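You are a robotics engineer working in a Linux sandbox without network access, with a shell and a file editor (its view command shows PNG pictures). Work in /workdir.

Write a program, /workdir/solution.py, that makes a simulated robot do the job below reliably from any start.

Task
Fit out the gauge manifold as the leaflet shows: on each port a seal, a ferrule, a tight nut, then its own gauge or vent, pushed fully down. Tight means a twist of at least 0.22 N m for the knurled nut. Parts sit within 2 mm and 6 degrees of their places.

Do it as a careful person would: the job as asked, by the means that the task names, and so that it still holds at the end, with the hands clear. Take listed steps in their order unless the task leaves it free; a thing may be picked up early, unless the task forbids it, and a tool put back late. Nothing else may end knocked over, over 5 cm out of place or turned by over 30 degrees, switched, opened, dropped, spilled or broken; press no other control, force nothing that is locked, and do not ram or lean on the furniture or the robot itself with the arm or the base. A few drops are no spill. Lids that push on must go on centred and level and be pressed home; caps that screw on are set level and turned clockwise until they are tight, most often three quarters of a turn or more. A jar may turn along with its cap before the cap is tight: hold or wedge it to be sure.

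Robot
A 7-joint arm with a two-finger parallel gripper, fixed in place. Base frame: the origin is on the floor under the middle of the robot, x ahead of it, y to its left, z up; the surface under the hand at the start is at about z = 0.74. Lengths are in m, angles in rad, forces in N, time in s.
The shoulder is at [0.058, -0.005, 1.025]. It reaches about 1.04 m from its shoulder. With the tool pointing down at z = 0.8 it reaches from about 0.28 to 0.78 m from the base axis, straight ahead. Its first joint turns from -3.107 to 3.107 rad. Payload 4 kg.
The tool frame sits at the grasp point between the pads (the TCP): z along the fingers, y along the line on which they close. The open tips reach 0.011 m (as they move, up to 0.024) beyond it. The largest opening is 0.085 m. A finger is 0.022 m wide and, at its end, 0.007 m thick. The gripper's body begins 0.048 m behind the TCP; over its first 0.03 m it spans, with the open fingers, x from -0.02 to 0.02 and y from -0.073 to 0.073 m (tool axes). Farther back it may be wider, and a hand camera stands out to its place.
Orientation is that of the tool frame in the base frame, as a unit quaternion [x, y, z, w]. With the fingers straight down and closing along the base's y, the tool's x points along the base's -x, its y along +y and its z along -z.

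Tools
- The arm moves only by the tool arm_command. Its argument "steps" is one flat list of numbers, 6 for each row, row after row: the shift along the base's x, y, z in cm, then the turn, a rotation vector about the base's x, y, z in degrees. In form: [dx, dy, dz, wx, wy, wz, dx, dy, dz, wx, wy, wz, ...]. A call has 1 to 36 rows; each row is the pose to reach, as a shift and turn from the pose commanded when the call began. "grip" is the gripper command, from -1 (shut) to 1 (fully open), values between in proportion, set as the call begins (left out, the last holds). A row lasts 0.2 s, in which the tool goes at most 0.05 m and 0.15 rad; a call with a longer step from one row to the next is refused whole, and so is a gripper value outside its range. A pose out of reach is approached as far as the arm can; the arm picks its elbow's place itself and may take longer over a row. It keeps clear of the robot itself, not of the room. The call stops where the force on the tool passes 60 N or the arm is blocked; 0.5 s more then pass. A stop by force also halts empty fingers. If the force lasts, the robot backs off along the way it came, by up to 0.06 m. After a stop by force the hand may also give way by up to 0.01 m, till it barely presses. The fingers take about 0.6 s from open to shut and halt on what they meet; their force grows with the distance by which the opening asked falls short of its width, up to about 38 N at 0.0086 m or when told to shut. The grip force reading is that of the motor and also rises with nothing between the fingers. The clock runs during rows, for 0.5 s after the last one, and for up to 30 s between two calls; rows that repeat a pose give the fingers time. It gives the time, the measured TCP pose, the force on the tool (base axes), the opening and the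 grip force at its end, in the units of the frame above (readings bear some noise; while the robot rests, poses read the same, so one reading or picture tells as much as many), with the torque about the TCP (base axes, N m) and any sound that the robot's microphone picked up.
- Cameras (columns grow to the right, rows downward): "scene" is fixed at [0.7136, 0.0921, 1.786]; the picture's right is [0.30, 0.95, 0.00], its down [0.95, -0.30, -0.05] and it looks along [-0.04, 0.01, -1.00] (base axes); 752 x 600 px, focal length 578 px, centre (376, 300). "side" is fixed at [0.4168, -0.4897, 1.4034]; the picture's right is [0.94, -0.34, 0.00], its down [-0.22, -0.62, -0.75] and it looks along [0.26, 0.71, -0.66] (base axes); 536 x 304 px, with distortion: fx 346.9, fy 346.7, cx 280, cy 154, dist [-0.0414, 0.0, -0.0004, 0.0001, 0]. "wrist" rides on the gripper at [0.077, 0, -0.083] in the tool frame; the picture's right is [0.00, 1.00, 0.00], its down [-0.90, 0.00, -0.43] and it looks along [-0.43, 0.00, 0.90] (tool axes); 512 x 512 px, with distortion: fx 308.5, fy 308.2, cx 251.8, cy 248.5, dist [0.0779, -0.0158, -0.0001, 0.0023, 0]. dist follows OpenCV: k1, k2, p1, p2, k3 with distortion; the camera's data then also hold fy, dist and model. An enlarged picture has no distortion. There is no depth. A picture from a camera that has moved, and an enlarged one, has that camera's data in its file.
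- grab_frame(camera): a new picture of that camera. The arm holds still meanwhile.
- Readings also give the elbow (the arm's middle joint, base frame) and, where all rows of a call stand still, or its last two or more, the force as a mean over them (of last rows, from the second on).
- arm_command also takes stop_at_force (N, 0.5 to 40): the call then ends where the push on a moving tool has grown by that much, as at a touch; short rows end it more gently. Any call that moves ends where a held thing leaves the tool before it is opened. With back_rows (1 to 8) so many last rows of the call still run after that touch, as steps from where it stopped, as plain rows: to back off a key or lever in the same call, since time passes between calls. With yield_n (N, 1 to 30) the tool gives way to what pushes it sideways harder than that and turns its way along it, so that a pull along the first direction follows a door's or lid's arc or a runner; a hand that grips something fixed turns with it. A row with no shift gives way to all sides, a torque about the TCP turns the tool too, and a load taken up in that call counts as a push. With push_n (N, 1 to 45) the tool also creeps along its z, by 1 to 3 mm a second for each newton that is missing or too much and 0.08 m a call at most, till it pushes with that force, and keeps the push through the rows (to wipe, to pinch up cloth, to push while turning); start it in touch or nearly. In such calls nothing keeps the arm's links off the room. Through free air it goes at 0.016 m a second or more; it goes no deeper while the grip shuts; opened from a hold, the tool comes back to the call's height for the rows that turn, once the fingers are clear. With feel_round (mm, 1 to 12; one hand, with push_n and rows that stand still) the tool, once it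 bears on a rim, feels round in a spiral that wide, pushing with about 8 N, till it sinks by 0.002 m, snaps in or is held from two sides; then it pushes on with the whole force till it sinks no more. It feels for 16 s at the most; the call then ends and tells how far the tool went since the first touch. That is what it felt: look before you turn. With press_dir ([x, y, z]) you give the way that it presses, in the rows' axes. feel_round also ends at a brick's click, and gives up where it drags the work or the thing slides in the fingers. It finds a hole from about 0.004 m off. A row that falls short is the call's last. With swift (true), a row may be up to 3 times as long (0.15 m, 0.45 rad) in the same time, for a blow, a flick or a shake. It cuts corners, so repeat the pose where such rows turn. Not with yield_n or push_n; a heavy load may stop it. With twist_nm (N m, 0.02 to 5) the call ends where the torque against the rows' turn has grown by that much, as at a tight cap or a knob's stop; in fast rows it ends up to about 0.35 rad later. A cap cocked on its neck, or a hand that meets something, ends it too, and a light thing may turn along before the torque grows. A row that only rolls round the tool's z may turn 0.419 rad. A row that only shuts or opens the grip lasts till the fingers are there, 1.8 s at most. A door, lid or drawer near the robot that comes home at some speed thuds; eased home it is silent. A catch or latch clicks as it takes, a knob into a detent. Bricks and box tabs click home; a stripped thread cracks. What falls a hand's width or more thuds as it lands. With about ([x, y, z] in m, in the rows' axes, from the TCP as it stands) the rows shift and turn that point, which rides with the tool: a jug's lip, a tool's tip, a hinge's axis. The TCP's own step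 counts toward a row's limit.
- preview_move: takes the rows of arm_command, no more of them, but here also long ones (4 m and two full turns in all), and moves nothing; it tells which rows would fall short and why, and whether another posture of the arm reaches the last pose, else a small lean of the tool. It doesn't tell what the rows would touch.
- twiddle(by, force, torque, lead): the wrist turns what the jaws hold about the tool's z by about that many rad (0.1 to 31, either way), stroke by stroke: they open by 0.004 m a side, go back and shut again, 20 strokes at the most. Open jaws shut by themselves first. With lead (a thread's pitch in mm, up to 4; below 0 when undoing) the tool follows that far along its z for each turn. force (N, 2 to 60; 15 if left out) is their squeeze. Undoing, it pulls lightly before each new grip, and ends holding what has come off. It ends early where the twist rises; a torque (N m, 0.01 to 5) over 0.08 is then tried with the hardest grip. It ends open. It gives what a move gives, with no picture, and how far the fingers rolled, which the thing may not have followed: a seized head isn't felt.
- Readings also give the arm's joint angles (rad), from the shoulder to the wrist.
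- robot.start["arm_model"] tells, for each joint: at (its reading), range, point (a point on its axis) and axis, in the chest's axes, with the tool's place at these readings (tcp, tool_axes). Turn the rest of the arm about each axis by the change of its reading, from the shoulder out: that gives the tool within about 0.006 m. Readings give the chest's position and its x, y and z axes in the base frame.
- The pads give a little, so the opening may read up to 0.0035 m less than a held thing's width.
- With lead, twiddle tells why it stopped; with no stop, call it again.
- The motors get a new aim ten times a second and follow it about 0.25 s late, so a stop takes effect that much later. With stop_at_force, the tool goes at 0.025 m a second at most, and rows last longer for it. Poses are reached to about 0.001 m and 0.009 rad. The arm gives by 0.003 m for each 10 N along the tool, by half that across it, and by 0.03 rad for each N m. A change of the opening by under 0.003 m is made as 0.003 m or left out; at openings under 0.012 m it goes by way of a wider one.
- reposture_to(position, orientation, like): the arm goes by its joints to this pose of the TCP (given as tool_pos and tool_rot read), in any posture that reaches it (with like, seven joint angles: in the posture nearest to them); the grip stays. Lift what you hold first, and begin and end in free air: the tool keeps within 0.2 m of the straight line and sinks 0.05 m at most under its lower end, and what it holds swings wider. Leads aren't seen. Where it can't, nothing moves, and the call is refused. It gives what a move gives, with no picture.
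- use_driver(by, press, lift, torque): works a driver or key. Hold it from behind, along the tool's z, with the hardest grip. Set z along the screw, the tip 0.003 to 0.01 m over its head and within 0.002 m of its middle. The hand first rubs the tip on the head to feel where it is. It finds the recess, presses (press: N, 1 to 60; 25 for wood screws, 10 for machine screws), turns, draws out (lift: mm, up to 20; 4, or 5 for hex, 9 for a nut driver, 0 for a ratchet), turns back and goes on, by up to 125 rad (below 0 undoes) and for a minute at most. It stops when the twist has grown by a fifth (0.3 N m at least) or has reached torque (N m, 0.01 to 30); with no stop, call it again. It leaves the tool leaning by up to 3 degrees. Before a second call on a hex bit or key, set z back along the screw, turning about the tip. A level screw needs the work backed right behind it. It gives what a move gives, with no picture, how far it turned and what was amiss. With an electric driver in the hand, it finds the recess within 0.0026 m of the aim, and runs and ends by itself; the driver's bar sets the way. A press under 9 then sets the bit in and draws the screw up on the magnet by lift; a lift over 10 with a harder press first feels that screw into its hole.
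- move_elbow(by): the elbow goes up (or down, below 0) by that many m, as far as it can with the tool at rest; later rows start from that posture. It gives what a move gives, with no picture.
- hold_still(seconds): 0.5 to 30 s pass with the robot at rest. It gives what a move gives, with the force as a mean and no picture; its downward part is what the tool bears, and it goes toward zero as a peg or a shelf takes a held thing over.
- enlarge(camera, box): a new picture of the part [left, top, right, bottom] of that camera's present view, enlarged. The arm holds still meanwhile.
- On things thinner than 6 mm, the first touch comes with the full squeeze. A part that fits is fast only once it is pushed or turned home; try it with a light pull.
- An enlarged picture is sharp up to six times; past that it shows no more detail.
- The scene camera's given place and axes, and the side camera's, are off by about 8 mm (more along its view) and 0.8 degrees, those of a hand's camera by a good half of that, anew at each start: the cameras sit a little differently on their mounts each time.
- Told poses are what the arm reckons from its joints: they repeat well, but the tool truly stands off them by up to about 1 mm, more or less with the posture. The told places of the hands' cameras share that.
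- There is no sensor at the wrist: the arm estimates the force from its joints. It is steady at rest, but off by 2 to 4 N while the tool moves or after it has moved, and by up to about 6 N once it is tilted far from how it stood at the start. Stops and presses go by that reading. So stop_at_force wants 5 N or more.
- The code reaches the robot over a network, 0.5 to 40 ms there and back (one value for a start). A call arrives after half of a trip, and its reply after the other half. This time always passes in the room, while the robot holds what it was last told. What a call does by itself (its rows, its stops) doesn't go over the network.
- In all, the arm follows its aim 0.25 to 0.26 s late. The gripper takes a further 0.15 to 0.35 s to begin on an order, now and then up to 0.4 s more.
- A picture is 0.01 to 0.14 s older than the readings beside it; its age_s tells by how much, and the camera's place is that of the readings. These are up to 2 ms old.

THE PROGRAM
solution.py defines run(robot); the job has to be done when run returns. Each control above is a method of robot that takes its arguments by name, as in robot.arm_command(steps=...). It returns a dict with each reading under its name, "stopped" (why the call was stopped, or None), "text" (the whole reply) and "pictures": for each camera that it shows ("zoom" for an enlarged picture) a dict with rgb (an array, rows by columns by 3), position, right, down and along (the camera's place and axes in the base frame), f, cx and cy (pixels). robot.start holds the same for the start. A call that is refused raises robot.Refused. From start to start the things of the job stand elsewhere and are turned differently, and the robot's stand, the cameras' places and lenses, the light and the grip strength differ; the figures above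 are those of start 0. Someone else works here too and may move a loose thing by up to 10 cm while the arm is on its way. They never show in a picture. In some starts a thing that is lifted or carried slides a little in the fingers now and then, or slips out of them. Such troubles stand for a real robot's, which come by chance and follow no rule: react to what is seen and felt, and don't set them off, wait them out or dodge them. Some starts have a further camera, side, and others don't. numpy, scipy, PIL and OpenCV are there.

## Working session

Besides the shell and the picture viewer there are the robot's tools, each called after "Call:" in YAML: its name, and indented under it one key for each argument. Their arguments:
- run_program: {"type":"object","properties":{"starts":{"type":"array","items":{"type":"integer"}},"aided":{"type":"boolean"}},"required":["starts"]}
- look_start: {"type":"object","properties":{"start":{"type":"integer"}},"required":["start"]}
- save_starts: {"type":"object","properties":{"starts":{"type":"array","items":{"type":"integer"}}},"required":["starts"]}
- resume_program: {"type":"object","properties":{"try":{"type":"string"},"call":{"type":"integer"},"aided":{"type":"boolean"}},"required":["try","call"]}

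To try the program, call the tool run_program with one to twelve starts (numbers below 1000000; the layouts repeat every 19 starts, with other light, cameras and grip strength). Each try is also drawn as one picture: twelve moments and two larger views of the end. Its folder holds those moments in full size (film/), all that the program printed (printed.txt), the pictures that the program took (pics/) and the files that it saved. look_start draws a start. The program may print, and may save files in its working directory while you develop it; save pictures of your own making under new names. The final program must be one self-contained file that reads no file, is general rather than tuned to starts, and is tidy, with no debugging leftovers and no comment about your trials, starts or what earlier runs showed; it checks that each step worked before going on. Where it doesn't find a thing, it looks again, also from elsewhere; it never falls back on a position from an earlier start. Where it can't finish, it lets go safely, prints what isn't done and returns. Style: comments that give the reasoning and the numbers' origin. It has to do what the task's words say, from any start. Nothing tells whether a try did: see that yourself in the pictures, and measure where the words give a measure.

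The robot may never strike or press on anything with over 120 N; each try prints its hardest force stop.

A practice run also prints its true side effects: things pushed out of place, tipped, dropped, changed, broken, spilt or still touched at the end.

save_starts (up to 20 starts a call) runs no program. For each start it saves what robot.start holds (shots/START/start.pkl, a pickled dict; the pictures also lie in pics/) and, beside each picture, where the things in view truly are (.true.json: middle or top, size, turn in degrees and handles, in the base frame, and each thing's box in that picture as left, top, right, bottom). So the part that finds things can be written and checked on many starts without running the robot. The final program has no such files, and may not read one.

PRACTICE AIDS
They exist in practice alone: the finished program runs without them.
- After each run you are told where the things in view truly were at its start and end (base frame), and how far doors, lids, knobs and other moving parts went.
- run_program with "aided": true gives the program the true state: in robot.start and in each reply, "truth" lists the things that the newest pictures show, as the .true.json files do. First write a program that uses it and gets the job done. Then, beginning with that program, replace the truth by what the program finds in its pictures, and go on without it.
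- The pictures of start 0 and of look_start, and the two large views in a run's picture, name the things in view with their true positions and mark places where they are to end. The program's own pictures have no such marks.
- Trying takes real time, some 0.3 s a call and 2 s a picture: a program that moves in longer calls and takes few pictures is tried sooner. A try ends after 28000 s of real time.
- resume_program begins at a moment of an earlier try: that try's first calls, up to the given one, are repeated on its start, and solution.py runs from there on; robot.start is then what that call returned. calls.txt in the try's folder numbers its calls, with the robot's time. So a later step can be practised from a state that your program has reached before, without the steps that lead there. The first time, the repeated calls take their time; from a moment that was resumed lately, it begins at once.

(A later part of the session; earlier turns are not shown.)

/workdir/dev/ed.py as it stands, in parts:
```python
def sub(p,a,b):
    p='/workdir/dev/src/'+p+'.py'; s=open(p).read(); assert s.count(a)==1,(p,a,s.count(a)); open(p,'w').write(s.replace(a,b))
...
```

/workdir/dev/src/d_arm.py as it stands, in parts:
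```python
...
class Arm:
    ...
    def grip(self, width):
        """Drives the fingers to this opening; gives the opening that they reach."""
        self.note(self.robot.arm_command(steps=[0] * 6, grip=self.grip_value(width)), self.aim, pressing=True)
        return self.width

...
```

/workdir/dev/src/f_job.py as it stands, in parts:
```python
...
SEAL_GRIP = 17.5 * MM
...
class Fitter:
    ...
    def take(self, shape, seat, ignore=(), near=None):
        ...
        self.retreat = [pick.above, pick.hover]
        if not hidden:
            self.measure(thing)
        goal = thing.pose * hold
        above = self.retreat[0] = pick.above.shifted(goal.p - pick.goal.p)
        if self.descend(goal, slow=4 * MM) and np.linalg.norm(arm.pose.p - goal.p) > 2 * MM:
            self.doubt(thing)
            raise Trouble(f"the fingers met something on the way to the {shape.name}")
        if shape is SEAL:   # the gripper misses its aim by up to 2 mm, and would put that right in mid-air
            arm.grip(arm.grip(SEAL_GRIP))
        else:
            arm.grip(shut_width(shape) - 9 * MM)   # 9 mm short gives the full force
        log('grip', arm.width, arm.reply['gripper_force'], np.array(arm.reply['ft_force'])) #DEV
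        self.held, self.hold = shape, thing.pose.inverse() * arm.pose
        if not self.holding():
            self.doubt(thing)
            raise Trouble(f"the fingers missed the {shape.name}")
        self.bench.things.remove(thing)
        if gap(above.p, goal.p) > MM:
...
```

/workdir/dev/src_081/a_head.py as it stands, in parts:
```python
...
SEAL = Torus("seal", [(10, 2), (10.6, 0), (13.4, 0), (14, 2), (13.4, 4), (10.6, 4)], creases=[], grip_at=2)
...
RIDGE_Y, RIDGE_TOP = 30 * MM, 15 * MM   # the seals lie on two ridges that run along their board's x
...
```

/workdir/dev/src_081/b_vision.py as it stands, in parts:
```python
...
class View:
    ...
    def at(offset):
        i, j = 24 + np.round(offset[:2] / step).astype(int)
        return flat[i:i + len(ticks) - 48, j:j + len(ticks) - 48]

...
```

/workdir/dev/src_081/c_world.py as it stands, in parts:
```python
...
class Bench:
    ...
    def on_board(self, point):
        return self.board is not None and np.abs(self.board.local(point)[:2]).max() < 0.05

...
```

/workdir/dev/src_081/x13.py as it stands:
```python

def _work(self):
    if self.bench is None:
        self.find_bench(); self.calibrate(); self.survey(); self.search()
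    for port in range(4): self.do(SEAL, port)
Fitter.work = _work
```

```bash
cd /workdir && cat dev/src/e_plan.py; cat dev/src/x27.py dev/src/x26.py dev/src/x13.py; cat dev/b.sh
```

```text
# ---------------------------------------------------------------------------------- planning

CRUISE = 0.125                 # over the table; the tallest loose gauge stands 0.110
# The fingers' angle to a part's axis, the likeliest first; from 90 on, they suit only what lies.
TILTS = np.array([0, 10, 20, -10, 30, -20, 40, -30, 50, 58, -40, 65, 72, -50, -58,
                  90, -90, -72, 105, -105, 120, -120, 135, -135]) * DEG
SPINS = np.arange(36) * 10 * DEG
STROKE_STEP = 5                # degrees
LIFTING_REACH = 0.87           # the shoulder can't lift the heaviest gauge from 0.92 m, and barely from 0.9


def shut_width(shape):
    """The opening with the fingers shut on the part; they squeeze the rubber seal to a slim oval."""
    return 12.8 * MM if shape is SEAL else 2 * shape.radius


def open_width(shape):
    return 2 * shape.radius + (8 if shape in RINGS else 16) * MM


def straight_rise(shape):
    """How far the hand goes straight up or down at a part: a gauge's stem is 35 mm in its port."""
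    return (22 if shape in RINGS else 45) * MM


def hold_for(shape, tilt, higher=0.0):
    """The tool's pose in the part's frame, closing along its y; `higher` makes the grasp less deep."""
    R, tip = attitude(0, tilt), tip_length(shut_width(shape))
    if shape in GAUGES:   # 9 mm of pad beyond the axis leave the tips clear of the table under a lying one
        return Pose(UP * shape.grip_at - R[:, 2] * (tip - 9 * MM + higher), R)
    # The pads' lowest corner stays over the port's rim, which the ferrule enters by 3 mm. The seal
    # flips out unless they reach down to its foot; much deeper, they would also grip its ridge.
    # Tilted, the corner moves in on the part's axis, so that the pads still bear from 1.5 mm over it.
    low = {SEAL: -2.2 if 0 < abs(tilt) < 35 * DEG else -0.8, FERRULE: 4, NUT: 3}[shape] * MM + higher
    slope, side = max(np.tan(abs(tilt)), 0.01), -1 if tilt < 0 else 1
    behind = np.clip(1.5 * (1 / slope - slope), -5, 11 * np.cos(tilt)) * MM
    return Pose(np.array([-side * behind, 0, low]) - R @ [-side * 11 * MM, 0, tip], R)


def loaded(width, shape=None, hold=None):
    """The hand's spheres together with points on what it holds, which may brush what it lay against."""
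    points, radii = hand_spheres(width)
    load = np.empty((0, 3)) if shape is None else part_corners(shape, hold.inverse())
    return np.vstack([points, load]), np.append(radii, np.full(len(load), -2 * MM))


def lowest(pose, spheres):
    return (pose(spheres[0])[:, 2] - spheres[1]).min()


def raised(pose, spheres, floor, way=UP):
    """The pose, lifted that way till all is over `floor` and drawn in as far as the reach asks."""
    pose = pose.shifted(way * max(0, floor - lowest(pose, spheres)) / way[2])
    wrist = wrist_of(pose)
    excess = gap(wrist, 0) - np.sqrt(max((STRETCH - 4 * MM) ** 2 - wrist[2] ** 2, 0.1))
    return pose.shifted(-max(excess, 0) * unit(wrist * [1, 1, 0]))


@dataclass
class Approach:
    """The way down to a grasp: from `hover` to `above`, and then straight to `goal`."""
    cost: float
    hover: Pose
    above: Pose
    goal: Pose


def best_approach(bench, thing, hold, ignore, start):
    """Spins the hand round a part; gives the approach with the most room, or None."""
    shape, at = thing.shape, thing.pose
    empty, full = hand_spheres(open_width(shape)), loaded(shut_width(shape), shape, hold)
    on_ridge = shape is SEAL and not thing.askew and bench.on_board(at.p) and at.p[2] > bench.table + RIDGE_TOP / 2
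    options, paths = [], []
    for spin in SPINS + (bench.board.yaw - at.yaw if on_ridge else 0):
        goal = at * Pose.level(np.zeros(3), spin) * hold
        # The fingers point downwards and close on a level line; round a lying gauge they may lean, for reach.
        lean = abs(goal.R[2, 1])
        if (goal.axis[2] > -0.25 or lean > (0.1 if shape in RINGS else 0.55)
                or lowest(goal, empty) < bench.table - 0.3 * MM or strain(goal) == np.inf):
            continue
        # A seal is best taken across its ridge; any other way, the tips bear on the ridge.
        on_top = on_ridge and abs(goal.R[:, 1] @ bench.board.R[:, 0]) > 0.1
        if on_top and lowest(goal, empty) < at.p[2] - 0.3 * MM:
            continue
        # What is too heavy to lift out there slides in along the table till it comes off.
        excess = max(0, gap(goal.p, SHOULDER) - LIFTING_REACH) if shape is COLD_CATHODE else 0
        drawn = goal.shifted(-excess * unit(goal.axis * [1, 1, 0])) if excess else goal
        above = drawn.shifted(UP * straight_rise(shape))
        # Rising partly backwards keeps the part in the camera's view.
        hover = raised(above, full, max(bench.table + CRUISE, at.p[2] + 0.06), unit(UP - goal.axis))
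        cost = max(strain(pose) for pose in (goal, above, hover))
        if cost < np.inf:
            slant, detour = np.arccos(min(1, -goal.axis[2])), Rotation.from_matrix(hover.R @ start.R.T).magnitude()
            cost += 0.6 * slant + 0.4 * slant**2 + 0.05 * detour + 3 * lean + 0.7 * on_top
            cost += 3 * thing.steep * abs(np.sin(spin))
            options.append(Approach(cost, hover, above, goal))
            path = [straight(above, hover, share) for share in np.linspace(0, 1, 5)]
            paths.append([np.vstack([a(empty[0]), b(full[0])]) for a, b in zip([goal] + path, [above] + path)])
            if shape is COLD_CATHODE:
                slid = [straight(goal, drawn, k / 6) if excess else above for k in range(1, 6)]
                paths[-1] += [np.vstack([pose(empty[0]), pose(full[0])]) for pose in slid]
            if thing.askew:   # the fingers must not shut on what it lies on
                paths[-1].append(np.vstack([goal(hand_spheres(shut_width(shape))[0]), above(full[0])]))
    if not options:
        return None
    ignore = [*ignore, bench.board] if on_ridge else ignore
    rooms = bench.clearance(np.array(paths), np.append(empty[1], full[1]), ignore).min(1)
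    for option, room in zip(options, rooms):
        option.cost += 3 * max(0, 1 - room / (12 * MM)) ** 2
        option.room = room #DEV
    return min((o for o, room in zip(options, rooms) if room > 0.5 * MM), key=lambda o: o.cost, default=None)


@dataclass
class Plan:
    cost: float
    thing: Thing
    pick: Approach


def best_plan(bench, things, seat, ignore, start):
    """Which of these things to take, and how, so that it can be set down at `seat`."""
    best, shape = None, things[0].shape
    # Beside a bracket, a ring can still be taken by its upper part; a lying gauge leaves more room to lean.
    heights = {SEAL: [0], FERRULE: (0, 2.8), NUT: (0, 4.5, 10)}.get(shape, [0] if things[0].upright else (0, 4.5))
    for higher, tilt in lattice(np.array(heights) * MM, TILTS):
        cost = 0.6 * max(0, -tilt) + 2.5 * higher / min(shape.height, NUT.height)   # tilted back, the camera sees less
        hold = hold_for(shape, tilt, higher)
        for thing in things:
            if best and best.cost < cost + 0.6 * abs(tilt) * (thing.upright + (seat.axis[2] > 0.7)):   # it can't win
                continue
            pick = best_approach(bench, thing, hold, [thing, *ignore], start)
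            if pick is None or (best and best.cost < cost + pick.cost):
                continue
            put = best_approach(bench, Thing(shape, seat), hold, [thing, *ignore], pick.goal)
            total = put and cost + pick.cost + put.cost + 0.3 * gap(pick.hover.p, start.p)
            if put and (best is None or total < best.cost):
                best = Plan(total, thing, pick)
                best.put, best.tilt, best.higher = put, tilt, higher #DEV
    return best


def best_drag(bench, thing):
    """How the shut fingers can draw a ring towards more room: their approach and the shift, or None.
    Level tips only slide over a ring, so they hook one corner into its hole, and pull the way they lean."""
    spheres, shape, foot = hand_spheres(0), thing.shape, thing.pose.p
    shifts, shares = np.vstack([circle(0.025, n=12), circle(0.04, n=12)]), np.linspace(0, 1, 5)[:, None]
    rooms = bench.clearance((foot + UP * MM + shifts[:, None] * shares)[..., None, :], shape.radius, [thing])
    ways = [(shift, min(room[-1], 0.03)) for shift, room in zip(shifts, rooms)
            if room.min() > min(0, room[0]) - MM and bench.may_hold_part(foot + 2 * shift, on_bar=True)]
    options = []
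    for yaw, tilt, roll in lattice(np.arange(0, 360, 15), [22, -22, 45, -45], [0, 40, -40]) * DEG:
        R = attitude(yaw, tilt) @ turn(EAST * roll)
        lean = -unit(R[:, 2] * [1, 1, 0])
        corner = np.append(-np.sign(R[2, :2].round(3)) * [11 * MM, 7 * MM], tip_length(0))
        goal = Pose(foot + UP * max(0, shape.height - 5 * MM) + lean * 2 * MM - R @ corner, R)
        above = goal.shifted(UP * straight_rise(shape))
        hover = raised(above, spheres, bench.table + CRUISE, unit(UP - goal.axis))
        for shift, free in ways if strain(hover) < np.inf and lowest(goal, spheres) > bench.table - MM else ():
            path = [pose.shifted(by) for pose in (goal, above) for by in (0 * shift, shift / 2, shift)]
            cost = max(strain(pose) for pose in path) if unit(shift) @ lean > 0 else np.inf
            if cost < np.inf:
                path += [raised(path[-1], spheres, bench.table + height) for height in (0.05, 0.08, 0.11)]
                points = np.array([pose(spheres[0]) for pose in [*path, straight(above, hover, 0.5), hover]])
                room = min(bench.clearance(points, spheres[1], [thing, bench.leaflet]).min(),
                           bench.clearance(points, spheres[1], [thing]).min() + 8 * MM)   # the leaflet has 9 to spare
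                cost += 3 * max(0, 1 - room / (12 * MM)) ** 2 - unit(shift) @ lean - 100 * free
                options += [(Approach(cost, hover, above, goal), shift)] if room > 0.5 * MM else []
                if room > 0.5 * MM: options[-1][0].room = np.array([room * 1000, free * 1000, yaw / DEG, tilt / DEG, roll / DEG]) #DEV
    return min(options, key=lambda option: option[0].cost, default=None)


def nut_stroke(bench, foot, ignore):
    """The tool's poses along the longest clockwise stroke for which there is room."""
    points, radii = hand_spheres(open_width(NUT))
    best = []
    for tilt in np.array([0, 8, 16, 25]) * DEG:
        poses = [Pose.level(foot, bearing(foot) + spin) * hold_for(NUT, tilt)
                 for spin in np.arange(120, -121, -STROKE_STEP) * DEG]
        rooms = bench.clearance(np.array([pose(points) for pose in poses]), radii, ignore)
        stroke = []
        for pose, room in zip(poses, rooms):
            stroke = stroke + [pose] if room > 5 * MM and strain(pose.shifted(UP * straight_rise(NUT))) < np.inf else []
            best = max(best, stroke, key=len)
        if len(best) > 18:
            return best
    return best if len(best) > 9 else None

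_take = Fitter.take
def _dropping_take(f, shape, seat, ignore=(), near=None):
    rng = f.__dict__.setdefault('rng', np.random.default_rng(int(f.robot.start['pictures']['scene']['rgb'].sum())))
    count = f.__dict__.setdefault('dropped', {})
    _take(f, shape, seat, ignore, near)
    if ignore and count.get(shape, 0) < 3 and rng.random() < 0.6:
        count[shape] = count.get(shape, 0) + 1
        arm = f.arm; share = rng.uniform(0.2, 1)
        f.travel(between(arm.pose, f.approach(seat, ignore).hover, share))
        log('TEST DROP', shape.name, share, arm.pose.p)
        arm.grip(open_width(shape) + 0.01); f.robot.hold_still(seconds=1); arm.grip(SEAL_GRIP)
        raise Trouble('test drop')
Fitter.take = _dropping_take
def _work(self):
    self.find_bench(); self.calibrate(); self.survey(); self.search()
    for port in range(4):
        if REC.n < 450: self.do(SEAL, port)
    self.done |= {(s, p) for p, ss in enumerate(STEPS) for s in ss[1:]}
Fitter.work = _work

LIGHT = 18 * MM
def shut_width(shape): return LIGHT if shape is SEAL else 2 * shape.radius
def _work(f):
    global OFFSET
    arm = f.arm
    rng = np.random.default_rng(int(f.robot.start['pictures']['scene']['rgb'].sum()))
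    f.find_bench(); any(f.calibrate() for _ in range(3)); f.survey(); bench = f.bench
    grip = arm.grip
    arm.grip = lambda w: grip(LIGHT if abs(w - LIGHT + 9 * MM) < 1e-6 else w)
    def let_go():
        f.err = (arm.pose.p - f.goal.p) @ arm.pose.R; f.w = arm.width
        arm.grip(36 * MM)
        f.held = None; f.withdraw()
    f.let_go = let_go
    descend = f.descend
    def _descend(goal, *a, **k):
        f.goal = goal; return descend(goal, *a, **k)
    f.descend = _descend
    for port in range(4):
        a = rng.uniform(0, 2 * np.pi); OFFSET = np.array([np.cos(a), np.sin(a), 0]) * 1.4 * MM * (port % 2)
        try:
            f.take(SEAL, f.seat(SEAL, port), [port]); f.put(port)
        except Trouble as t:
            log('TROUBLE', t); f.held = None; arm.grip(36 * MM); f.recover(False); continue
        home = Pose.level(bench.ports[port] + UP * SEAT[SEAL])
        f.view_from(home(UP * 0.004), 0.19, 0, 20); view = arm.look(home(UP * 0.004), 0.04)
        log('DROP', f.w * 1000, ((OFFSET + f.err) * 1000).round(1), [(t['centre'][2], t['tilt']) for t in REC.last.get('truth') or [] if 'rubber seal' in t['name'] and gap(np.array(t['centre']), home.p) < 0.02])
    f.done = {(s, p) for p, ss in enumerate(STEPS) for s in ss}
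Fitter.work = _work

def _work(self):
    self.find_bench(); self.calibrate(); self.survey(); self.search()
    for port in range(4): self.do(SEAL, port)
    self.done |= {(s, p) for p, ss in enumerate(STEPS) for s in ss[1:]}
Fitter.work = _work
#!/bin/bash
/workdir/dev/build.sh a_head b_vision c_world d_arm e_plan f_job "$@" rec; python3 -m pyflakes /workdir/solution.py 2>/dev/null; python3 -c "exec(open('/workdir/solution.py').read())"
```

```bash
cd /workdir && cat dev/src/c_world.py; cat dev/src/d_arm.py
```

```text
# ------------------------------------------------------------------------------------- bench

def block(pose, centre, half, top, rounding=0.0, owner=None):
    """An obstacle as seen from above: a rectangle with rounded corners, solid from `top` down.
    `centre` and `half` (mm) are in the frame `pose`; `top` (mm) is over its origin."""
    x, y, _ = pose(np.append(centre, 0) * MM)
    return (x, y, pose.yaw, half[0] * MM, half[1] * MM, rounding * MM, pose.p[2] + top * MM), owner


def box_corners(pose, low, high):
    return pose(lattice(*zip(low, high)) * MM)


def part_corners(shape, pose):
    return pose(np.vstack([circle(r + MM, z, 12) for r, z in shape.outline]))


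class Bench:
    """What is known of the table: the furniture, the loose parts and what each port holds."""

    def __init__(self, manifold):
        self.manifold = manifold
        self.ports = list(manifold(PORT_FEET))
        self.rack = self.board = self.leaflet = None
        self.spots = np.empty((0, 3))   # places on the mat, in easy reach, where a part could be set aside
        self.things = []
        self.fitted = [[] for _ in PORT_FEET]

    @property
    def table(self):
        return self.manifold.p[2]

    def loose(self, shape):
        return [thing for thing in self.things if thing.shape is shape]

    def wanted(self, shape):
        """How many parts of this kind are not yet on the manifold."""
        return (len(self.ports) if shape in RINGS else 1) - sum(shape in f for f in self.fitted)

    def missing(self):
        """The kind of each part that is neither on the manifold nor known to lie somewhere."""
        return [shape for shape in GAUGES + RINGS for _ in range(self.wanted(shape) - len(self.loose(shape)))]

    def part_blocks(self, thing):
        """Gauges stand on thin stems and fall at a touch, so they get 3 mm more room."""
        shape, pose = thing.shape, thing.pose
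        size, tall = shape.radius / MM, shape.height / MM
        if shape in RINGS:
            return [block(pose, (0, 0), (0, 0), 2 * size if thing.askew else tall, size, thing)]
        if thing.upright:
            shoulder = max(z for r, z in shape.outline if r > 0.012) / MM
            return [block(pose, (0, 0), (0, 0), shoulder + 3, size + 3, thing),
                    block(pose, (0, 0), (0, 0), tall + 3, 10, thing)]
        along = Pose.level([*pose.p[:2], self.table], heading(pose.axis))
        return [block(along, (21, 0), (21, 10), size + 11, 1, thing),
                block(along, ((tall + 42) / 2, 0), ((tall - 42) / 2, size), 2 * size, 1, thing)]

    def blocks(self):
        """All obstacles, each with the loose thing or the port that it belongs to, if any."""
        m = self.manifold
        found = [block(m, (0, 0), (155, 22.5), BAR_TOP / MM), block(m, (-169, 0), (14, 22.5), 56)]
        for x in (-99, 99):   # the brackets, and their bolt heads
            found += [block(m, (x, 0), (16, 64), 6), block(m, (x, 0), (0, 53), 12, 6)]
        for i, (foot, fitted) in enumerate(zip(self.ports, self.fitted)):
            at, top = Pose.level(foot), (35, 20.5) if NUT in fitted else (27 if FERRULE in fitted else 20, 17)
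            found.append(block(at, (0, 0), (0, 0), *top, owner=i))
            found += [b for shape in fitted if shape in GAUGES
                      for b in ((row, i) for row, _ in self.part_blocks(Thing(shape, at)))]
        if self.rack:
            found.append(block(self.rack, (0, 0), (65, 65), 32, 2))
        if self.board:
            found.append(block(self.board, (0, 0), (55, 55), 6, 1))
            found += [block(self.board, (0, y), (46, 6), 15, owner=self.board) for y in (-30, 30)]
        if self.leaflet:   # its slope as a flight of steps, with 12 mm to spare: it stands loose
            for y, z in np.linspace(0, 300, 16)[1:, None] * LEAFLET_SLOPE[1:]:
                found.append(block(self.leaflet, (0, y + 15), (215, 22), z + 5, 12, self.leaflet))
        return found + [b for thing in self.things for b in self.part_blocks(thing)]

    def clearance(self, points, radii=0.0, ignore=()):
        """The least distance of spheres (..., n, 3) from the obstacles; below 0 they overlap."""
        rows = np.array([row for row, owner in self.blocks() if owner is None or owner not in ignore], np.float32)
        points = points.astype(np.float32)
        least = np.full(points.shape[:-2], np.inf)
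        low, high = (f(points.reshape(-1, 3), 0) for f in (np.min, np.max))
        for x, y, yaw, half_x, half_y, rounding, top in rows:
            size = np.hypot(half_x, half_y) + rounding + np.max(radii) + 0.03
            if top < low[2] - np.max(radii) - 0.03 or np.any(np.maximum(low[:2] - (x, y), (x, y) - high[:2]) > size):
                continue
            dx, dy = points[..., 0] - x, points[..., 1] - y
            u = np.abs(dx * np.cos(yaw) + dy * np.sin(yaw)) - half_x
            v = np.abs(dy * np.cos(yaw) - dx * np.sin(yaw)) - half_y
            side = np.hypot(np.maximum(u, 0), np.maximum(v, 0)) + np.minimum(np.maximum(u, v), 0) - rounding
            over = points[..., 2] - top
            distance = np.hypot(np.maximum(side, 0), np.maximum(over, 0)) + np.minimum(np.maximum(side, over), 0)
            least = np.minimum(least, (distance - radii).min(-1))
        return least

    def in_sight(self, thing, eye):
        """Whether most of the part's top shows from there."""
        rim = thing.pose(circle(thing.shape.radius, thing.shape.height, 12))
        lines = rim[:, None] + (eye - rim)[:, None] * np.linspace(0.03, 1, 40)[:, None]
        return np.mean(self.clearance(lines, ignore=[thing]) > 0) > 0.8

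    def may_hold_part(self, point, on_bar=False):
        """On or hard by the mat, off the manifold and this side of the leaflet."""
        x, y, _ = self.manifold.local(point)
        over_bar = -0.19 < x < 0.16 and abs(y) < 0.028
        if abs(x) > MAT_END + 0.05 or not -0.35 < y < MAT_FRONT + 0.03 or (over_bar and not on_bar):
            return False
        if self.leaflet is None:
            return True
        x, y, _ = self.leaflet.local(point)
        return y < 0 or (abs(x) > 0.22 and y < 0.12)

    def free_seats(self, shape, lying=False):
        """The roomiest places for setting a part aside; lying, for each of four ways that it may point."""
        chosen, level = [], self.table + MM * (shape is SEAL)   # the tips stand out under a seal
        for way in np.array([180, 90, -90, 0]) * DEG if lying else [None]:
            seats = [resting(shape, spot, level, bearing(spot) + way if lying else None) for spot in self.spots]
            rooms = self.clearance(np.array([part_corners(shape, seat) for seat in seats])) if seats else []
            apart = []
            for i in np.argsort(rooms)[::-1]:
                if rooms[i] > 15 * MM and all(gap(seats[i].p, other.p) > 0.07 for other in apart):
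                    apart.append(seats[i])
            chosen += enumerate(apart[:4])
        return [seat for _, seat in sorted(chosen, key=lambda ranked: ranked[0])]

    def cover_furniture(self, view, like=None):
        """Covers all of it, or only what could pass for that kind of ring."""
        grey = like in (None, NUT)
        view.cover(box_corners(self.manifold, (-184, -21, 14), (-166, 21, 56)))
        for foot, fitted in zip(self.ports, self.fitted):
            if grey or like in fitted:
                radius, top = (21, 31) if grey else (16, 27)
                view.cover(foot + np.vstack([circle(radius * MM, z * MM, 12) for z in (10, top)]))
            for shape in set(fitted) & set(GAUGES):
                view.cover(part_corners(shape, Pose.level(foot)))
        if grey:
            view.cover(box_corners(self.manifold, (-184, -23, 0), (156, 23, 55)))
        if grey and self.rack:
            view.cover(box_corners(self.rack, (-67, -67, 0), (67, 67, 31)))
        if like is NUT:
            for x, y in lattice([-99, 99], [-1, 1]):
                view.cover(box_corners(self.manifold, (x - 17, y * 24, 0), (x + 17, y * 65, 8)))
            if self.board:
                view.cover(box_corners(self.board, (-57, -57, 0), (57, 57, 7)))
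        if self.leaflet:
            face = self.leaflet(on_leaflet(frame_points(215, 152, 0, 10)))
            face = face[view.camera.local(face)[:, 2] > 0.02]
            if len(face):
                view.cover(face)

    def on_board(self, point):
        return self.board is not None and np.abs(self.board.local(point)[:2]).max() < 0.05

    def spot(self, view):
        """The loose parts in a picture."""
        found = []
        view.cover(box_corners(self.manifold, (-184, -21, 14), (-168, 21, 55)))   # the cap is as yellow as the vent
        for shape in GAUGES:
            if self.wanted(shape):
                pose, score = find_gauge(view, shape, self.table, self.may_hold_part)
                # A gauge scores 0.63 to 0.9, and a ferrule up to 0.6 as the vent's knob.
                if score > (0.68 if shape is VENT else 0.55) and view.amid_mat(pose.p):
                    found.append(Thing(shape, pose, score))
        self.cover_furniture(view)
        for thing in found:
            view.cover(part_corners(thing.shape, thing.pose))
        centre = view.on_plane(np.array(view.rgb.shape[1::-1]) / 2, self.table)
        reach = min(0.55, np.linalg.norm(centre - view.camera.p) * max(view.rgb.shape) / 2 / view.f * 1.2)
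        # Nuts stand out best, and a ferrule's shadow can pass for a seal: hence order and limits.
        for shape, least in ((NUT, 0.8), (FERRULE, 0.55), (SEAL, 0.8)):
            if not self.wanted(shape):
                continue
            rings = [ring for ring in find_rings(view, shape, self.table, centre, reach, least)
                     if not self.on_board(ring[1]) and view.amid_mat(ring[1])]
            if shape is SEAL:   # holes and shadows are dark rings too, so it has to lie on bare mat
                rings = [ring for ring in rings if view.share(MAT, ring[1] + circle(0.02)).mean() > 0.4]
                if self.board:
                    rings += [ring for ring in find_rings(view, shape, self.table + RIDGE_TOP, self.board.p, 0.06, 0.6)
                              if self.on_board(ring[1])]
            found += [Thing(shape, Pose.level(foot), score) for score, foot in rings
                      if view.overlooks(foot) and self.may_hold_part(foot)
                      and all(gap(foot, other.middle) > 0.02 for other in found if other.shape in RINGS)]
        # A seal beside the ridges, or on top of a nut, is not at the height that it was taken to be.
        for seal in (thing for thing in found if thing.shape is SEAL):
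            if self.on_board(seal.middle):
                seal.askew = abs(abs(self.board.local(seal.middle)[1]) - RIDGE_Y) > 8 * MM
            else:
                seal.askew = any(other.shape is NUT and gap(seal.middle, other.middle) < 0.03 for other in found)
        return found

    def glimpses(self, view):
        """Missing gauges whose paint shows in a picture that has been taken in, as if they stood there."""
        return [Thing(shape, resting(shape, view.on_plane(view.pixels(point), self.table + shape.grip_at), self.table))
                for shape in GAUGES if shape in self.missing()
                for point in view.blobs(PAINT[shape], self.table + shape.radius, 150e-6)
                if self.may_hold_part(point) and view.amid_mat(point)
                and all(gap(point, thing.middle) > 0.02 for thing in self.things)]

    def strays(self, view, shape):
        """Patches of a ring's colour and size in an enlargement that nothing known accounts for."""
        self.cover_furniture(view, like=shape)
        for thing in self.things:
            if shape is not SEAL or thing.shape in (SEAL, THERMAL):   # red in the shade is brown
                view.cover(part_corners(thing.shape, thing.pose))
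        found, sloping = [], [self.leaflet, *(thing for thing in self.things if thing.askew or thing.shape in GAUGES)]
        for pixel, *sides in ring_patches(view, shape):
            # It rests on the first level top that the line of sight meets.
            line = np.linspace(view.camera.p, view.on_plane(pixel, self.table), 300)
            z = line[np.append(self.clearance(line[:-1, None], ignore=sloping) < 0, True).argmax(), 2]
            middle = view.on_plane(pixel, z + shape.radius / 2)
            halves = [view.on_plane(pixel + side, middle[2]) - middle for side in sides]
            short, long = sorted(halves, key=np.linalg.norm)
            narrow, wide = np.linalg.norm([short, long], axis=1)
            right_size = abs(wide / shape.radius - 1) < 0.24 and narrow > 0.3 * shape.height
            on_mat = shape is not NUT or view.share(MAT, middle + circle(0.03)).mean() > 0.3   # much else is grey
            if right_size and on_mat and self.may_hold_part(middle, on_bar=True):
                pose = Pose.level([*middle[:2], z], heading(long))
                found.append(Thing(shape, pose, askew=True, steep=narrow < 0.8 * wide))
        log('strays', shape.name, [(t.pose.p, round(t.pose.yaw / DEG), t.steep) for t in found]) #DEV
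        return found

    def update(self, view):
        """Takes in a picture. A part is struck off only where bare mat or board shows in its place."""
        self.rack = self.rack and follow_square(view, RACK_LOOK, self.rack)
        self.board = self.board and follow_square(view, BOARD_LOOK, self.board)
        found = self.spot(view)
        gone = [old for old in self.things if view.overlooks(old.middle) and view.share(
            WHITE if self.on_board(old.middle) else MAT,
            old.pose(circle(0.85 * old.shape.radius, old.shape.grip_at, 16))).mean() > 0.85]
        doubted = [old for old in self.things if old.askew]
        self.things = [thing for thing in self.things if thing not in gone]
        for new in found:
            new.askew |= any(old.shape is new.shape and gap(new.middle, old.middle) < 0.02 for old in doubted)
            twins = [old for old in self.loose(new.shape) if new.shape in GAUGES or gap(new.middle, old.middle) < 0.02]
            for old in twins:
                if gap(new.middle, old.middle) < 0.02 and new.upright == old.upright:
                    new.score = max(new.score, old.score)
            if all(new.score > 0.9 * old.score for old in twins):
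                self.things = [thing for thing in self.things if thing not in twins] + [new]
        for old in gone:   # a ring that has not turned up elsewhere may be standing there on its side
            if old.shape in RINGS and old.shape in self.missing():
                self.things.append(replace(old, askew=True))
        log('things', ' '.join('%s%s(%.3f %.3f %.2f)' % (t.shape.name[:7], '_ASKEW' if t.askew else '' if t.upright else '_LYING', *t.middle[:2], t.score) for t in self.things)) #DEV

# --------------------------------------------------------------------------------------- arm

# From the arm's model: the shoulder on the first joint's axis, the two links, and the hand.
SHOULDER = np.array([0.06, 0.0, 1.025])
UPPER_ARM, FOREARM, HAND = 0.421, 0.314, 0.31
STRETCH = 0.722                # shoulder to wrist; 0.735 would be a straight elbow
FULL_OPENING = 0.085
CAMERA = np.array([0.077, 0.0, -0.083])
CAMERA_AXIS = np.array([-0.43, 0.0, 0.903])
FINGERS_DOWN = np.diag([1.0, -1.0, -1.0])


def attitude(yaw, tilt=0.0):
    """Tool axes. `yaw` is the heading of the camera's side, and `tilt` swings the fingers from
    straight down towards that side."""
    return Rotation.from_euler("ZY", [yaw, -tilt]).as_matrix() @ FINGERS_DOWN


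def bearing(point):
    return heading(point - SHOULDER)


def wrist_of(pose):
    """The middle of the wrist, from the shoulder."""
    return pose.p - HAND * pose.axis - SHOULDER


def posture(pose):
    """Joint angles with the elbow straight over the line from shoulder to wrist. Rows never flip
    the wrist, so it is always taken as bent the same way."""
    wrist = wrist_of(pose)
    length = np.clip(np.linalg.norm(wrist), 0.2, STRETCH)
    lift = (np.arctan2(gap(wrist, 0), wrist[2])
            - np.arccos((UPPER_ARM**2 + length**2 - FOREARM**2) / (2 * UPPER_ARM * length)))
    bend = np.arccos((length**2 - UPPER_ARM**2 - FOREARM**2) / (2 * UPPER_ARM * FOREARM))
    M = Rotation.from_euler("ZY", [heading(wrist), lift + bend]).as_matrix().T @ pose.R
    pitch = np.arccos(np.clip(M[2, 2], -1, 1))
    return np.array([heading(wrist), lift, 0, bend, -heading(M[:, 2]), pitch, heading(M[2])])


def strain(pose):
    """A cost for a pose's posture; infinite out of reach, near a joint's stop (3.05 for those that
    roll, 2.04 for the wrist's bend) or near a straight wrist, where the elbow swings about."""
    wrist = wrist_of(pose)
    if not 0.29 < np.linalg.norm(wrist) <= STRETCH or gap(wrist, 0) < 0.2:
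        return np.inf
    roll, bend, spin = np.abs(posture(pose)[4:])
    if roll > 2.3 or spin > 2.6 or not 0.3 < bend < 1.9:
        return np.inf
    return 0.04 * roll**2 + 0.07 * spin**2 + 3 * max(0, 0.6 - bend)


def tip_length(width):
    """How far the tips stand beyond the TCP. The fingers swing on 57.5 mm links, and a touch on
    the table at a known opening gave the offset."""
    return np.sqrt(0.0575**2 - (width / 2 - 0.0055) ** 2) - 0.0337


def finger_points(width, side):
    """A finger's pad and its joints in the tool's frame, as two convex bodies."""
    y, tip = width / 2 / MM, tip_length(width) / MM
    across = np.linspace(-11, 11, 5)
    pad = np.vstack([lattice(across, [y, y + 7], [tip]), lattice(across, [y + 13], tip - np.arange(6, 37, 6)),
                     lattice([-11, 11], [y], tip - np.arange(6, 37, 6))])
    joints = np.vstack([lattice([-14, 0, 14], [y + out], [tip - back])
                        for out, back in ((2, 38), (12, 37), (22, 38), (32, 47), (32, 58), (2, 58))])
    return pad * [1, side, 1] * MM, joints * [1, side, 1] * MM


def link_points(side):
    """The links that carry a finger."""
    return np.vstack([lattice([-20, 20], [side * y], [-z]) for y, z in
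                      ((7, 48), (21, 48), (35, 44), (50, 48), (62, 54), (72, 62))]) * MM


def hand_bodies(width):
    """What the hand camera sees of the hand, as convex bodies in the tool's frame."""
    bodies = [lattice([-24, 24], [-50, 50], [-58, -70]) * MM]
    for side in (-1, 1):
        pad, joints = finger_points(width, side)
        bodies += [pad, np.vstack([joints, link_points(side)[4:]])]
    return bodies


def hand_spheres(width):
    """The whole hand as spheres in the tool's frame, measured in pictures of it and by touch."""
    points = np.vstack([*finger_points(width, 1), *finger_points(width, -1), link_points(1), link_points(-1),
                        lattice([-56, -42], [-17, 0, 17], [-83, -110]) * MM])   # a housing opposite the camera
    bulk = np.array([(0, 0, -z, 39) for z in range(112, 290, 25)]          # body and wrist
                    + [(0, 0, -310, 56), (0, -52, -82, 22), (0, 52, -82, 22)]
                    + [(80, 0, -100, 25), (50, 0, -115, 17), (52, -24, -152, 31), (52, 24, -152, 31)]) * MM  # cameras
    return np.vstack([points, bulk[:, :3]]), np.append(np.zeros(len(points)), bulk[:, 3])


def between(a, b, share):
    """A pose on the way from a to b. The wrist swings round the shoulder, which keeps it within
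    reach, and its joints turn evenly, which keeps them off their stops."""
    ends = [np.array([gap(wrist_of(pose), 0), pose.p[2], *posture(pose)]) for pose in (a, b)]
    out, z, swing_angle, lift, _, bend, roll, pitch, spin = (1 - share) * ends[0] + share * ends[1]
    R = (Rotation.from_euler("ZY", [swing_angle, lift + bend])
         * Rotation.from_euler("ZYZ", [-roll, pitch, np.pi - spin])).as_matrix()
    p = SHOULDER + out * np.array([np.cos(swing_angle), np.sin(swing_angle), 0]) + HAND * R[:, 2]
    return Pose(np.array([p[0], p[1], z]), R)


def straight(a, b, share):
    rotvec = Rotation.from_matrix(b.R @ a.R.T).as_rotvec()
    return Pose(a.p + share * (b.p - a.p), turn(share * rotvec) @ a.R)


def rows_between(a, b, way, step=0.04):
    """Poses from a to b, at most `step` and 0.125 rad apart, with a gentle start and end."""
    shares = np.linspace(0, 1, 25)
    poses = [way(a, b, share) for share in shares]
    rows = np.cumsum([0] + [max(np.linalg.norm(q.p - p.p) / step, 1e-6,
                                Rotation.from_matrix(q.R @ p.R.T).magnitude() / 0.125)
                            for p, q in zip(poses, poses[1:])])
    count = int(np.ceil(rows[-1]))
    paces = np.ones(count) if count < 2 else np.array([0.4, *np.ones(count - 1), 0.6 if count > 2 else 0.7])
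    return [way(a, b, share) for share in np.interp(np.cumsum(paces) / paces.sum() * rows[-1], rows, shares)]


class Arm:
    """The robot's calls in terms of poses; keeps the latest readings and the camera's correction."""

    def __init__(self, robot):
        self.robot = robot
        self.mount = np.zeros(6)
        self.gain = None
        self.note(robot.start)

    def note(self, reply, aim=None, pressing=False):
        """Rows count from the commanded pose. The measured one trails it by up to 1.5 mm for a while,
        and by more in a push; so the aim is kept, and only eased towards the reading, lest an offset persist."""
        self.reply = reply #DEV
        self.pose = Pose(np.array(reply["tool_pos"]), Rotation.from_quat(reply["tool_rot"]).as_matrix())
        self.width, self.squeeze, self.time = reply["width"], reply["gripper_force"], reply["time_s"]
        self.joints = np.array(reply["joint angles"])
        kept = aim and not reply["stopped"] and np.linalg.norm(aim.p - self.pose.p) < (10 if pressing else 2.5) * MM
        self.aim = straight(aim, self.pose, 0.2) if kept else self.pose
        return reply["stopped"]

    def steps(self, poses):
        return [float(x) for pose in poses for x in
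                (*(pose.p - self.aim.p) * 100,
                 *Rotation.from_matrix(pose.R @ self.aim.R.T).as_rotvec(degrees=True))]

    def follow(self, poses, **options):
        """Runs through the poses and rests at the last; gives the reason if it was stopped."""
        poses = poses + poses[-1:]
        for first in range(0, len(poses), 36):
            rows = poses[first:first + 36]
            reply = self.robot.arm_command(steps=self.steps(rows), **options)
            stopped = self.note(reply, rows[-1], pressing="stop_at_force" in options)
            log('off', (self.pose.p - rows[-1].p) * 1000) if 2.5 * MM < np.linalg.norm(rows[-1].p - self.pose.p) and 'stop_at_force' not in options else 0 #DEV
            if stopped or np.linalg.norm(rows[-1].p - self.pose.p) > 15 * MM:
                log('STOP', (self.pose.p - rows[-1].p) * 1000, len(rows), self.joints.round(2), posture(self.pose).round(2), self.reply['ft_force'], (stopped or self.reply['text'])[:70]) if 'stop_at_force' not in options else 0 #DEV
                return stopped or "the arm fell short"

    def feel_round(self, reach, force):
        """Feels in a spiral for the hole under the held part, and pushes it in."""
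        self.note(self.robot.arm_command(steps=[0] * 12, feel_round=reach / MM, push_n=force, press_dir=[0, 0, -1]))

    def move(self, goal, step=0.04, **options):
        return self.follow(rows_between(self.pose, goal, straight, step), **options)

    @staticmethod
    def grip_value(width):
        return float(np.clip(2 * width / FULL_OPENING - 1, -1, 1))

    def grip(self, width):
        """Drives the fingers to this opening; gives the opening that they reach."""
        self.note(self.robot.arm_command(steps=[0] * 6, grip=self.grip_value(width)), self.aim, pressing=True)
        return self.width

    def reposture(self, pose):
        self.note(self.robot.reposture_to(position=pose.p.tolist(), like=posture(pose).tolist(),
                                          orientation=Rotation.from_matrix(pose.R).as_quat().tolist()))

    def picture(self, u, v, size):
        """The square of the hand camera's view that reaches `size` pixels each way from (u, v)."""
        left, top = int(u - size), int(v - size)
        reply = self.robot.enlarge(camera="wrist", box=[left, top, left + int(2 * size), top + int(2 * size)])
        view = View(reply["pictures"]["zoom"], self.mount, self.gain if size < 256 else None)
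        self.gain = view.gain
        for body in hand_bodies(self.width + 2 * MM):
            view.cover(self.pose(body))
        return view

    def look(self, at=None, half=None):
        """The whole view, or the square of that half-width about a point."""
        if at is None:
            return self.picture(256, 256, 256)
        seen = self.pose.local(at) - CAMERA
        depth = max(seen @ CAMERA_AXIS, 0.03)
        size = np.clip(308.5 * half / depth, 43, 255)   # sharp up to six times
        u, v = 308.5 * np.array([seen[1], seen @ np.cross(CAMERA_AXIS, NORTH)]) / depth + (252, 248)
        return self.picture(*np.clip([u, v], size, 512 - size), size)

    def tiles(self):
        """The view ahead of the hand in enlargements, which overlap by more than a ring's width."""
        return [self.picture(u, v, 100) for u, v in lattice([100, 256, 412], [100, 256])]


def camera_pose(target, distance, yaw, tilt):
    """The tool's pose that has `target` in the middle of the hand camera's picture."""
    R = attitude(yaw, tilt)
    return Pose(target - R @ (CAMERA + distance * CAMERA_AXIS), R)
```

```bash
cd /workdir && cat dev/ed.py && python3 - <<'E'
import sys; sys.path.insert(0,'dev')
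from ed import *
sub('c_world','''    def spot(self, view):
''','''    def on_ridge(self, thing):
        foot = thing.pose.p
        return thing.shape is SEAL and not thing.askew and self.on_board(foot) and foot[2] > self.table + RIDGE_TOP / 2

    def spot(self, view):
''')
sub('e_plan','''    on_ridge = shape is SEAL and not thing.askew and bench.on_board(at.p) and at.p[2] > bench.table + RIDGE_TOP / 2
''','''    on_ridge = bench.on_ridge(thing)
''')
sub('f_job','''        if shape is SEAL:   # the gripper misses its aim by up to 2 mm, and would put that right in mid-air
            arm.grip(arm.grip(SEAL_GRIP))
''','''        # Only where the tips can reach under a seal's foot is its own spring enough to hold it.
        if self.bench.on_ridge(thing):
            arm.grip(arm.grip(SEAL_GRIP))   # the gripper misses its aim by up to 2 mm, and would go on in mid-air
''')
E
sed -n 1,20p dev/src/e_plan.py; cat dev/src/rec.py
```

```text
def sub(p,a,b):
    p='/workdir/dev/src/'+p+'.py'; s=open(p).read(); assert s.count(a)==1,(p,a,s.count(a)); open(p,'w').write(s.replace(a,b))
def span(p,a,z,b):
    p='/workdir/dev/src/'+p+'.py'; s=open(p).read(); assert s.count(a)==1,(p,a,s.count(a)); i=s.index(a); j=s.index(z,i) if z else len(s); open(p,'w').write(s[:i]+b+s[j:])


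# ---------------------------------------------------------------------------------- planning

CRUISE = 0.125                 # over the table; the tallest loose gauge stands 0.110
# The fingers' angle to a part's axis, the likeliest first; from 90 on, they suit only what lies.
TILTS = np.array([0, 10, 20, -10, 30, -20, 40, -30, 50, 58, -40, 65, 72, -50, -58,
                  90, -90, -72, 105, -105, 120, -120, 135, -135]) * DEG
SPINS = np.arange(36) * 10 * DEG
STROKE_STEP = 5                # degrees
LIFTING_REACH = 0.87           # the shoulder can't lift the heaviest gauge from 0.92 m, and barely from 0.9


def shut_width(shape):
    """The opening with the fingers shut on the part; they squeeze the rubber seal to a slim oval."""
    return 12.8 * MM if shape is SEAL else 2 * shape.radius


def open_width(shape):
    return 2 * shape.radius + (8 if shape in RINGS else 16) * MM

# ---- development only: record every call
_LOG=None
def log(*a):
    global _LOG
    if _LOG is None: _LOG=open('log.txt','w')
    print('[%d]'%REC.n,*[('%.4g'%x if isinstance(x,(float,np.floating)) else x) for x in a],file=_LOG,flush=True)
import pickle as _pk, time as _tm, traceback as _tb
class _Rec:
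    def __init__(s, robot):
        s._r = robot; s.start = robot.start; s.Refused = robot.Refused; s.n = 0; s.t0=_tm.time()
        s.f = open('rec.pkl', 'wb'); s._put('start', {}, robot.start)
    def _put(s, name, kw, o):
        o = dict(o)
        if o.get('pictures'):
            pics = {}
            for k, p in o['pictures'].items():
                fn = None
                if name in ('start', 'enlarge', 'grab_frame'):
                    fn = 'p%04d_%s.jpg' % (s.n, k)
                    cv2.imwrite(fn, np.ascontiguousarray(p['rgb'][:, :, ::-1]), [cv2.IMWRITE_JPEG_QUALITY, 96, cv2.IMWRITE_JPEG_SAMPLING_FACTOR, cv2.IMWRITE_JPEG_SAMPLING_FACTOR_444])
                pics[k] = dict(p, rgb=fn)
            o['pictures'] = pics
        _pk.dump((name, kw, o), s.f); s.f.flush()
    def __getattr__(s, name):
        fn = getattr(s._r, name)
        def call(**kw):
            s.n += 1
            try: o = fn(**kw)
            except s.Refused as e:
                s._put(name, kw, {'refused': str(e)}); raise
            s._put(name, kw, o); s.last = o; return o
        return call
_run = run
def run(robot):
    global REC
    REC = _Rec(robot)
    np.set_printoptions(precision=4, suppress=True, linewidth=200)
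    if 'STATE' in globals():
        REC.start = robot.hold_still(seconds=0.5)
    _run(REC)
    print('calls', REC.n, 'wall %.0f' % (_tm.time() - REC.t0))
def true_hold(shape, part):
    m = part(UP * shape.height / 2)
    T = [t for t in REC.last.get('truth') or [] if shape.name in t['name'] and np.linalg.norm(np.array(t['centre']) - m) < 0.03]
    return T and 'TRUE %s tilt %s' % (((part.local(T[0]['centre']) - UP * shape.height / 2) * 1000).round(1), T[0]['tilt'])
def dbg(view, shape, pose, stretch=1.0, nominal=None):
    with open('fits.pkl', 'ab') as f: _pk.dump((REC.n, shape.name, _pl(pose), _pl(nominal), _pl(view.camera), cv2.imencode('.png', view.unseen)[1], view.gain), f)
    im = view.rgb[:, :, ::-1].copy(); im[view.unseen > 0] //= 2
    for u in view.pixels(pose(shape.edges(pose.local(view.camera.p) / stretch)[0] * stretch)): cv2.circle(im, (int(round(u[0])), int(round(u[1]))), 1, (0, 0, 255), -1)
    cv2.putText(im, str(REC.n), (5, 30), 0, 1, (255, 255, 255), 2)
    cv2.imwrite('d%04d.jpg' % REC.n, im)
def _pl(p): return None if p is None else (p.p.tolist(), p.R.tolist())
def checkpoint(f):
    b = f.bench
    open('state_%04d.txt' % REC.n, 'w').write(repr(dict(mount=f.arm.mount.tolist(), gain=f.arm.gain.tolist(), poses=[_pl(p) for p in (b.manifold, b.rack, b.board, b.leaflet)],
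        things=[(t.shape.name, _pl(t.pose), float(t.score)) for t in b.things], fitted=[[s.name for s in x] for x in b.fitted], done=[(getattr(s, 'name', s), p) for s, p in f.done], spots=b.spots.round(4).tolist())))
def restore(f):
    P = lambda p: p and Pose(np.array(p[0]), np.array(p[1])); N = {s.name: s for s in RINGS + GAUGES}
    f.arm.mount = np.array(STATE['mount']); f.arm.gain = np.array(STATE['gain']); m, *rest = map(P, STATE['poses'])
    b = f.bench = Bench(m); b.rack, b.board, b.leaflet = rest
    b.things = [Thing(N[n], P(p), s) for n, p, s in STATE['things']]; b.fitted = [[N[n] for n in x] for x in STATE['fitted']]
    f.done = {(N.get(s, TIGHTEN), p) for s, p in STATE['done']}; b.spots = np.array(STATE.get('spots', b.spots))
    return f
```

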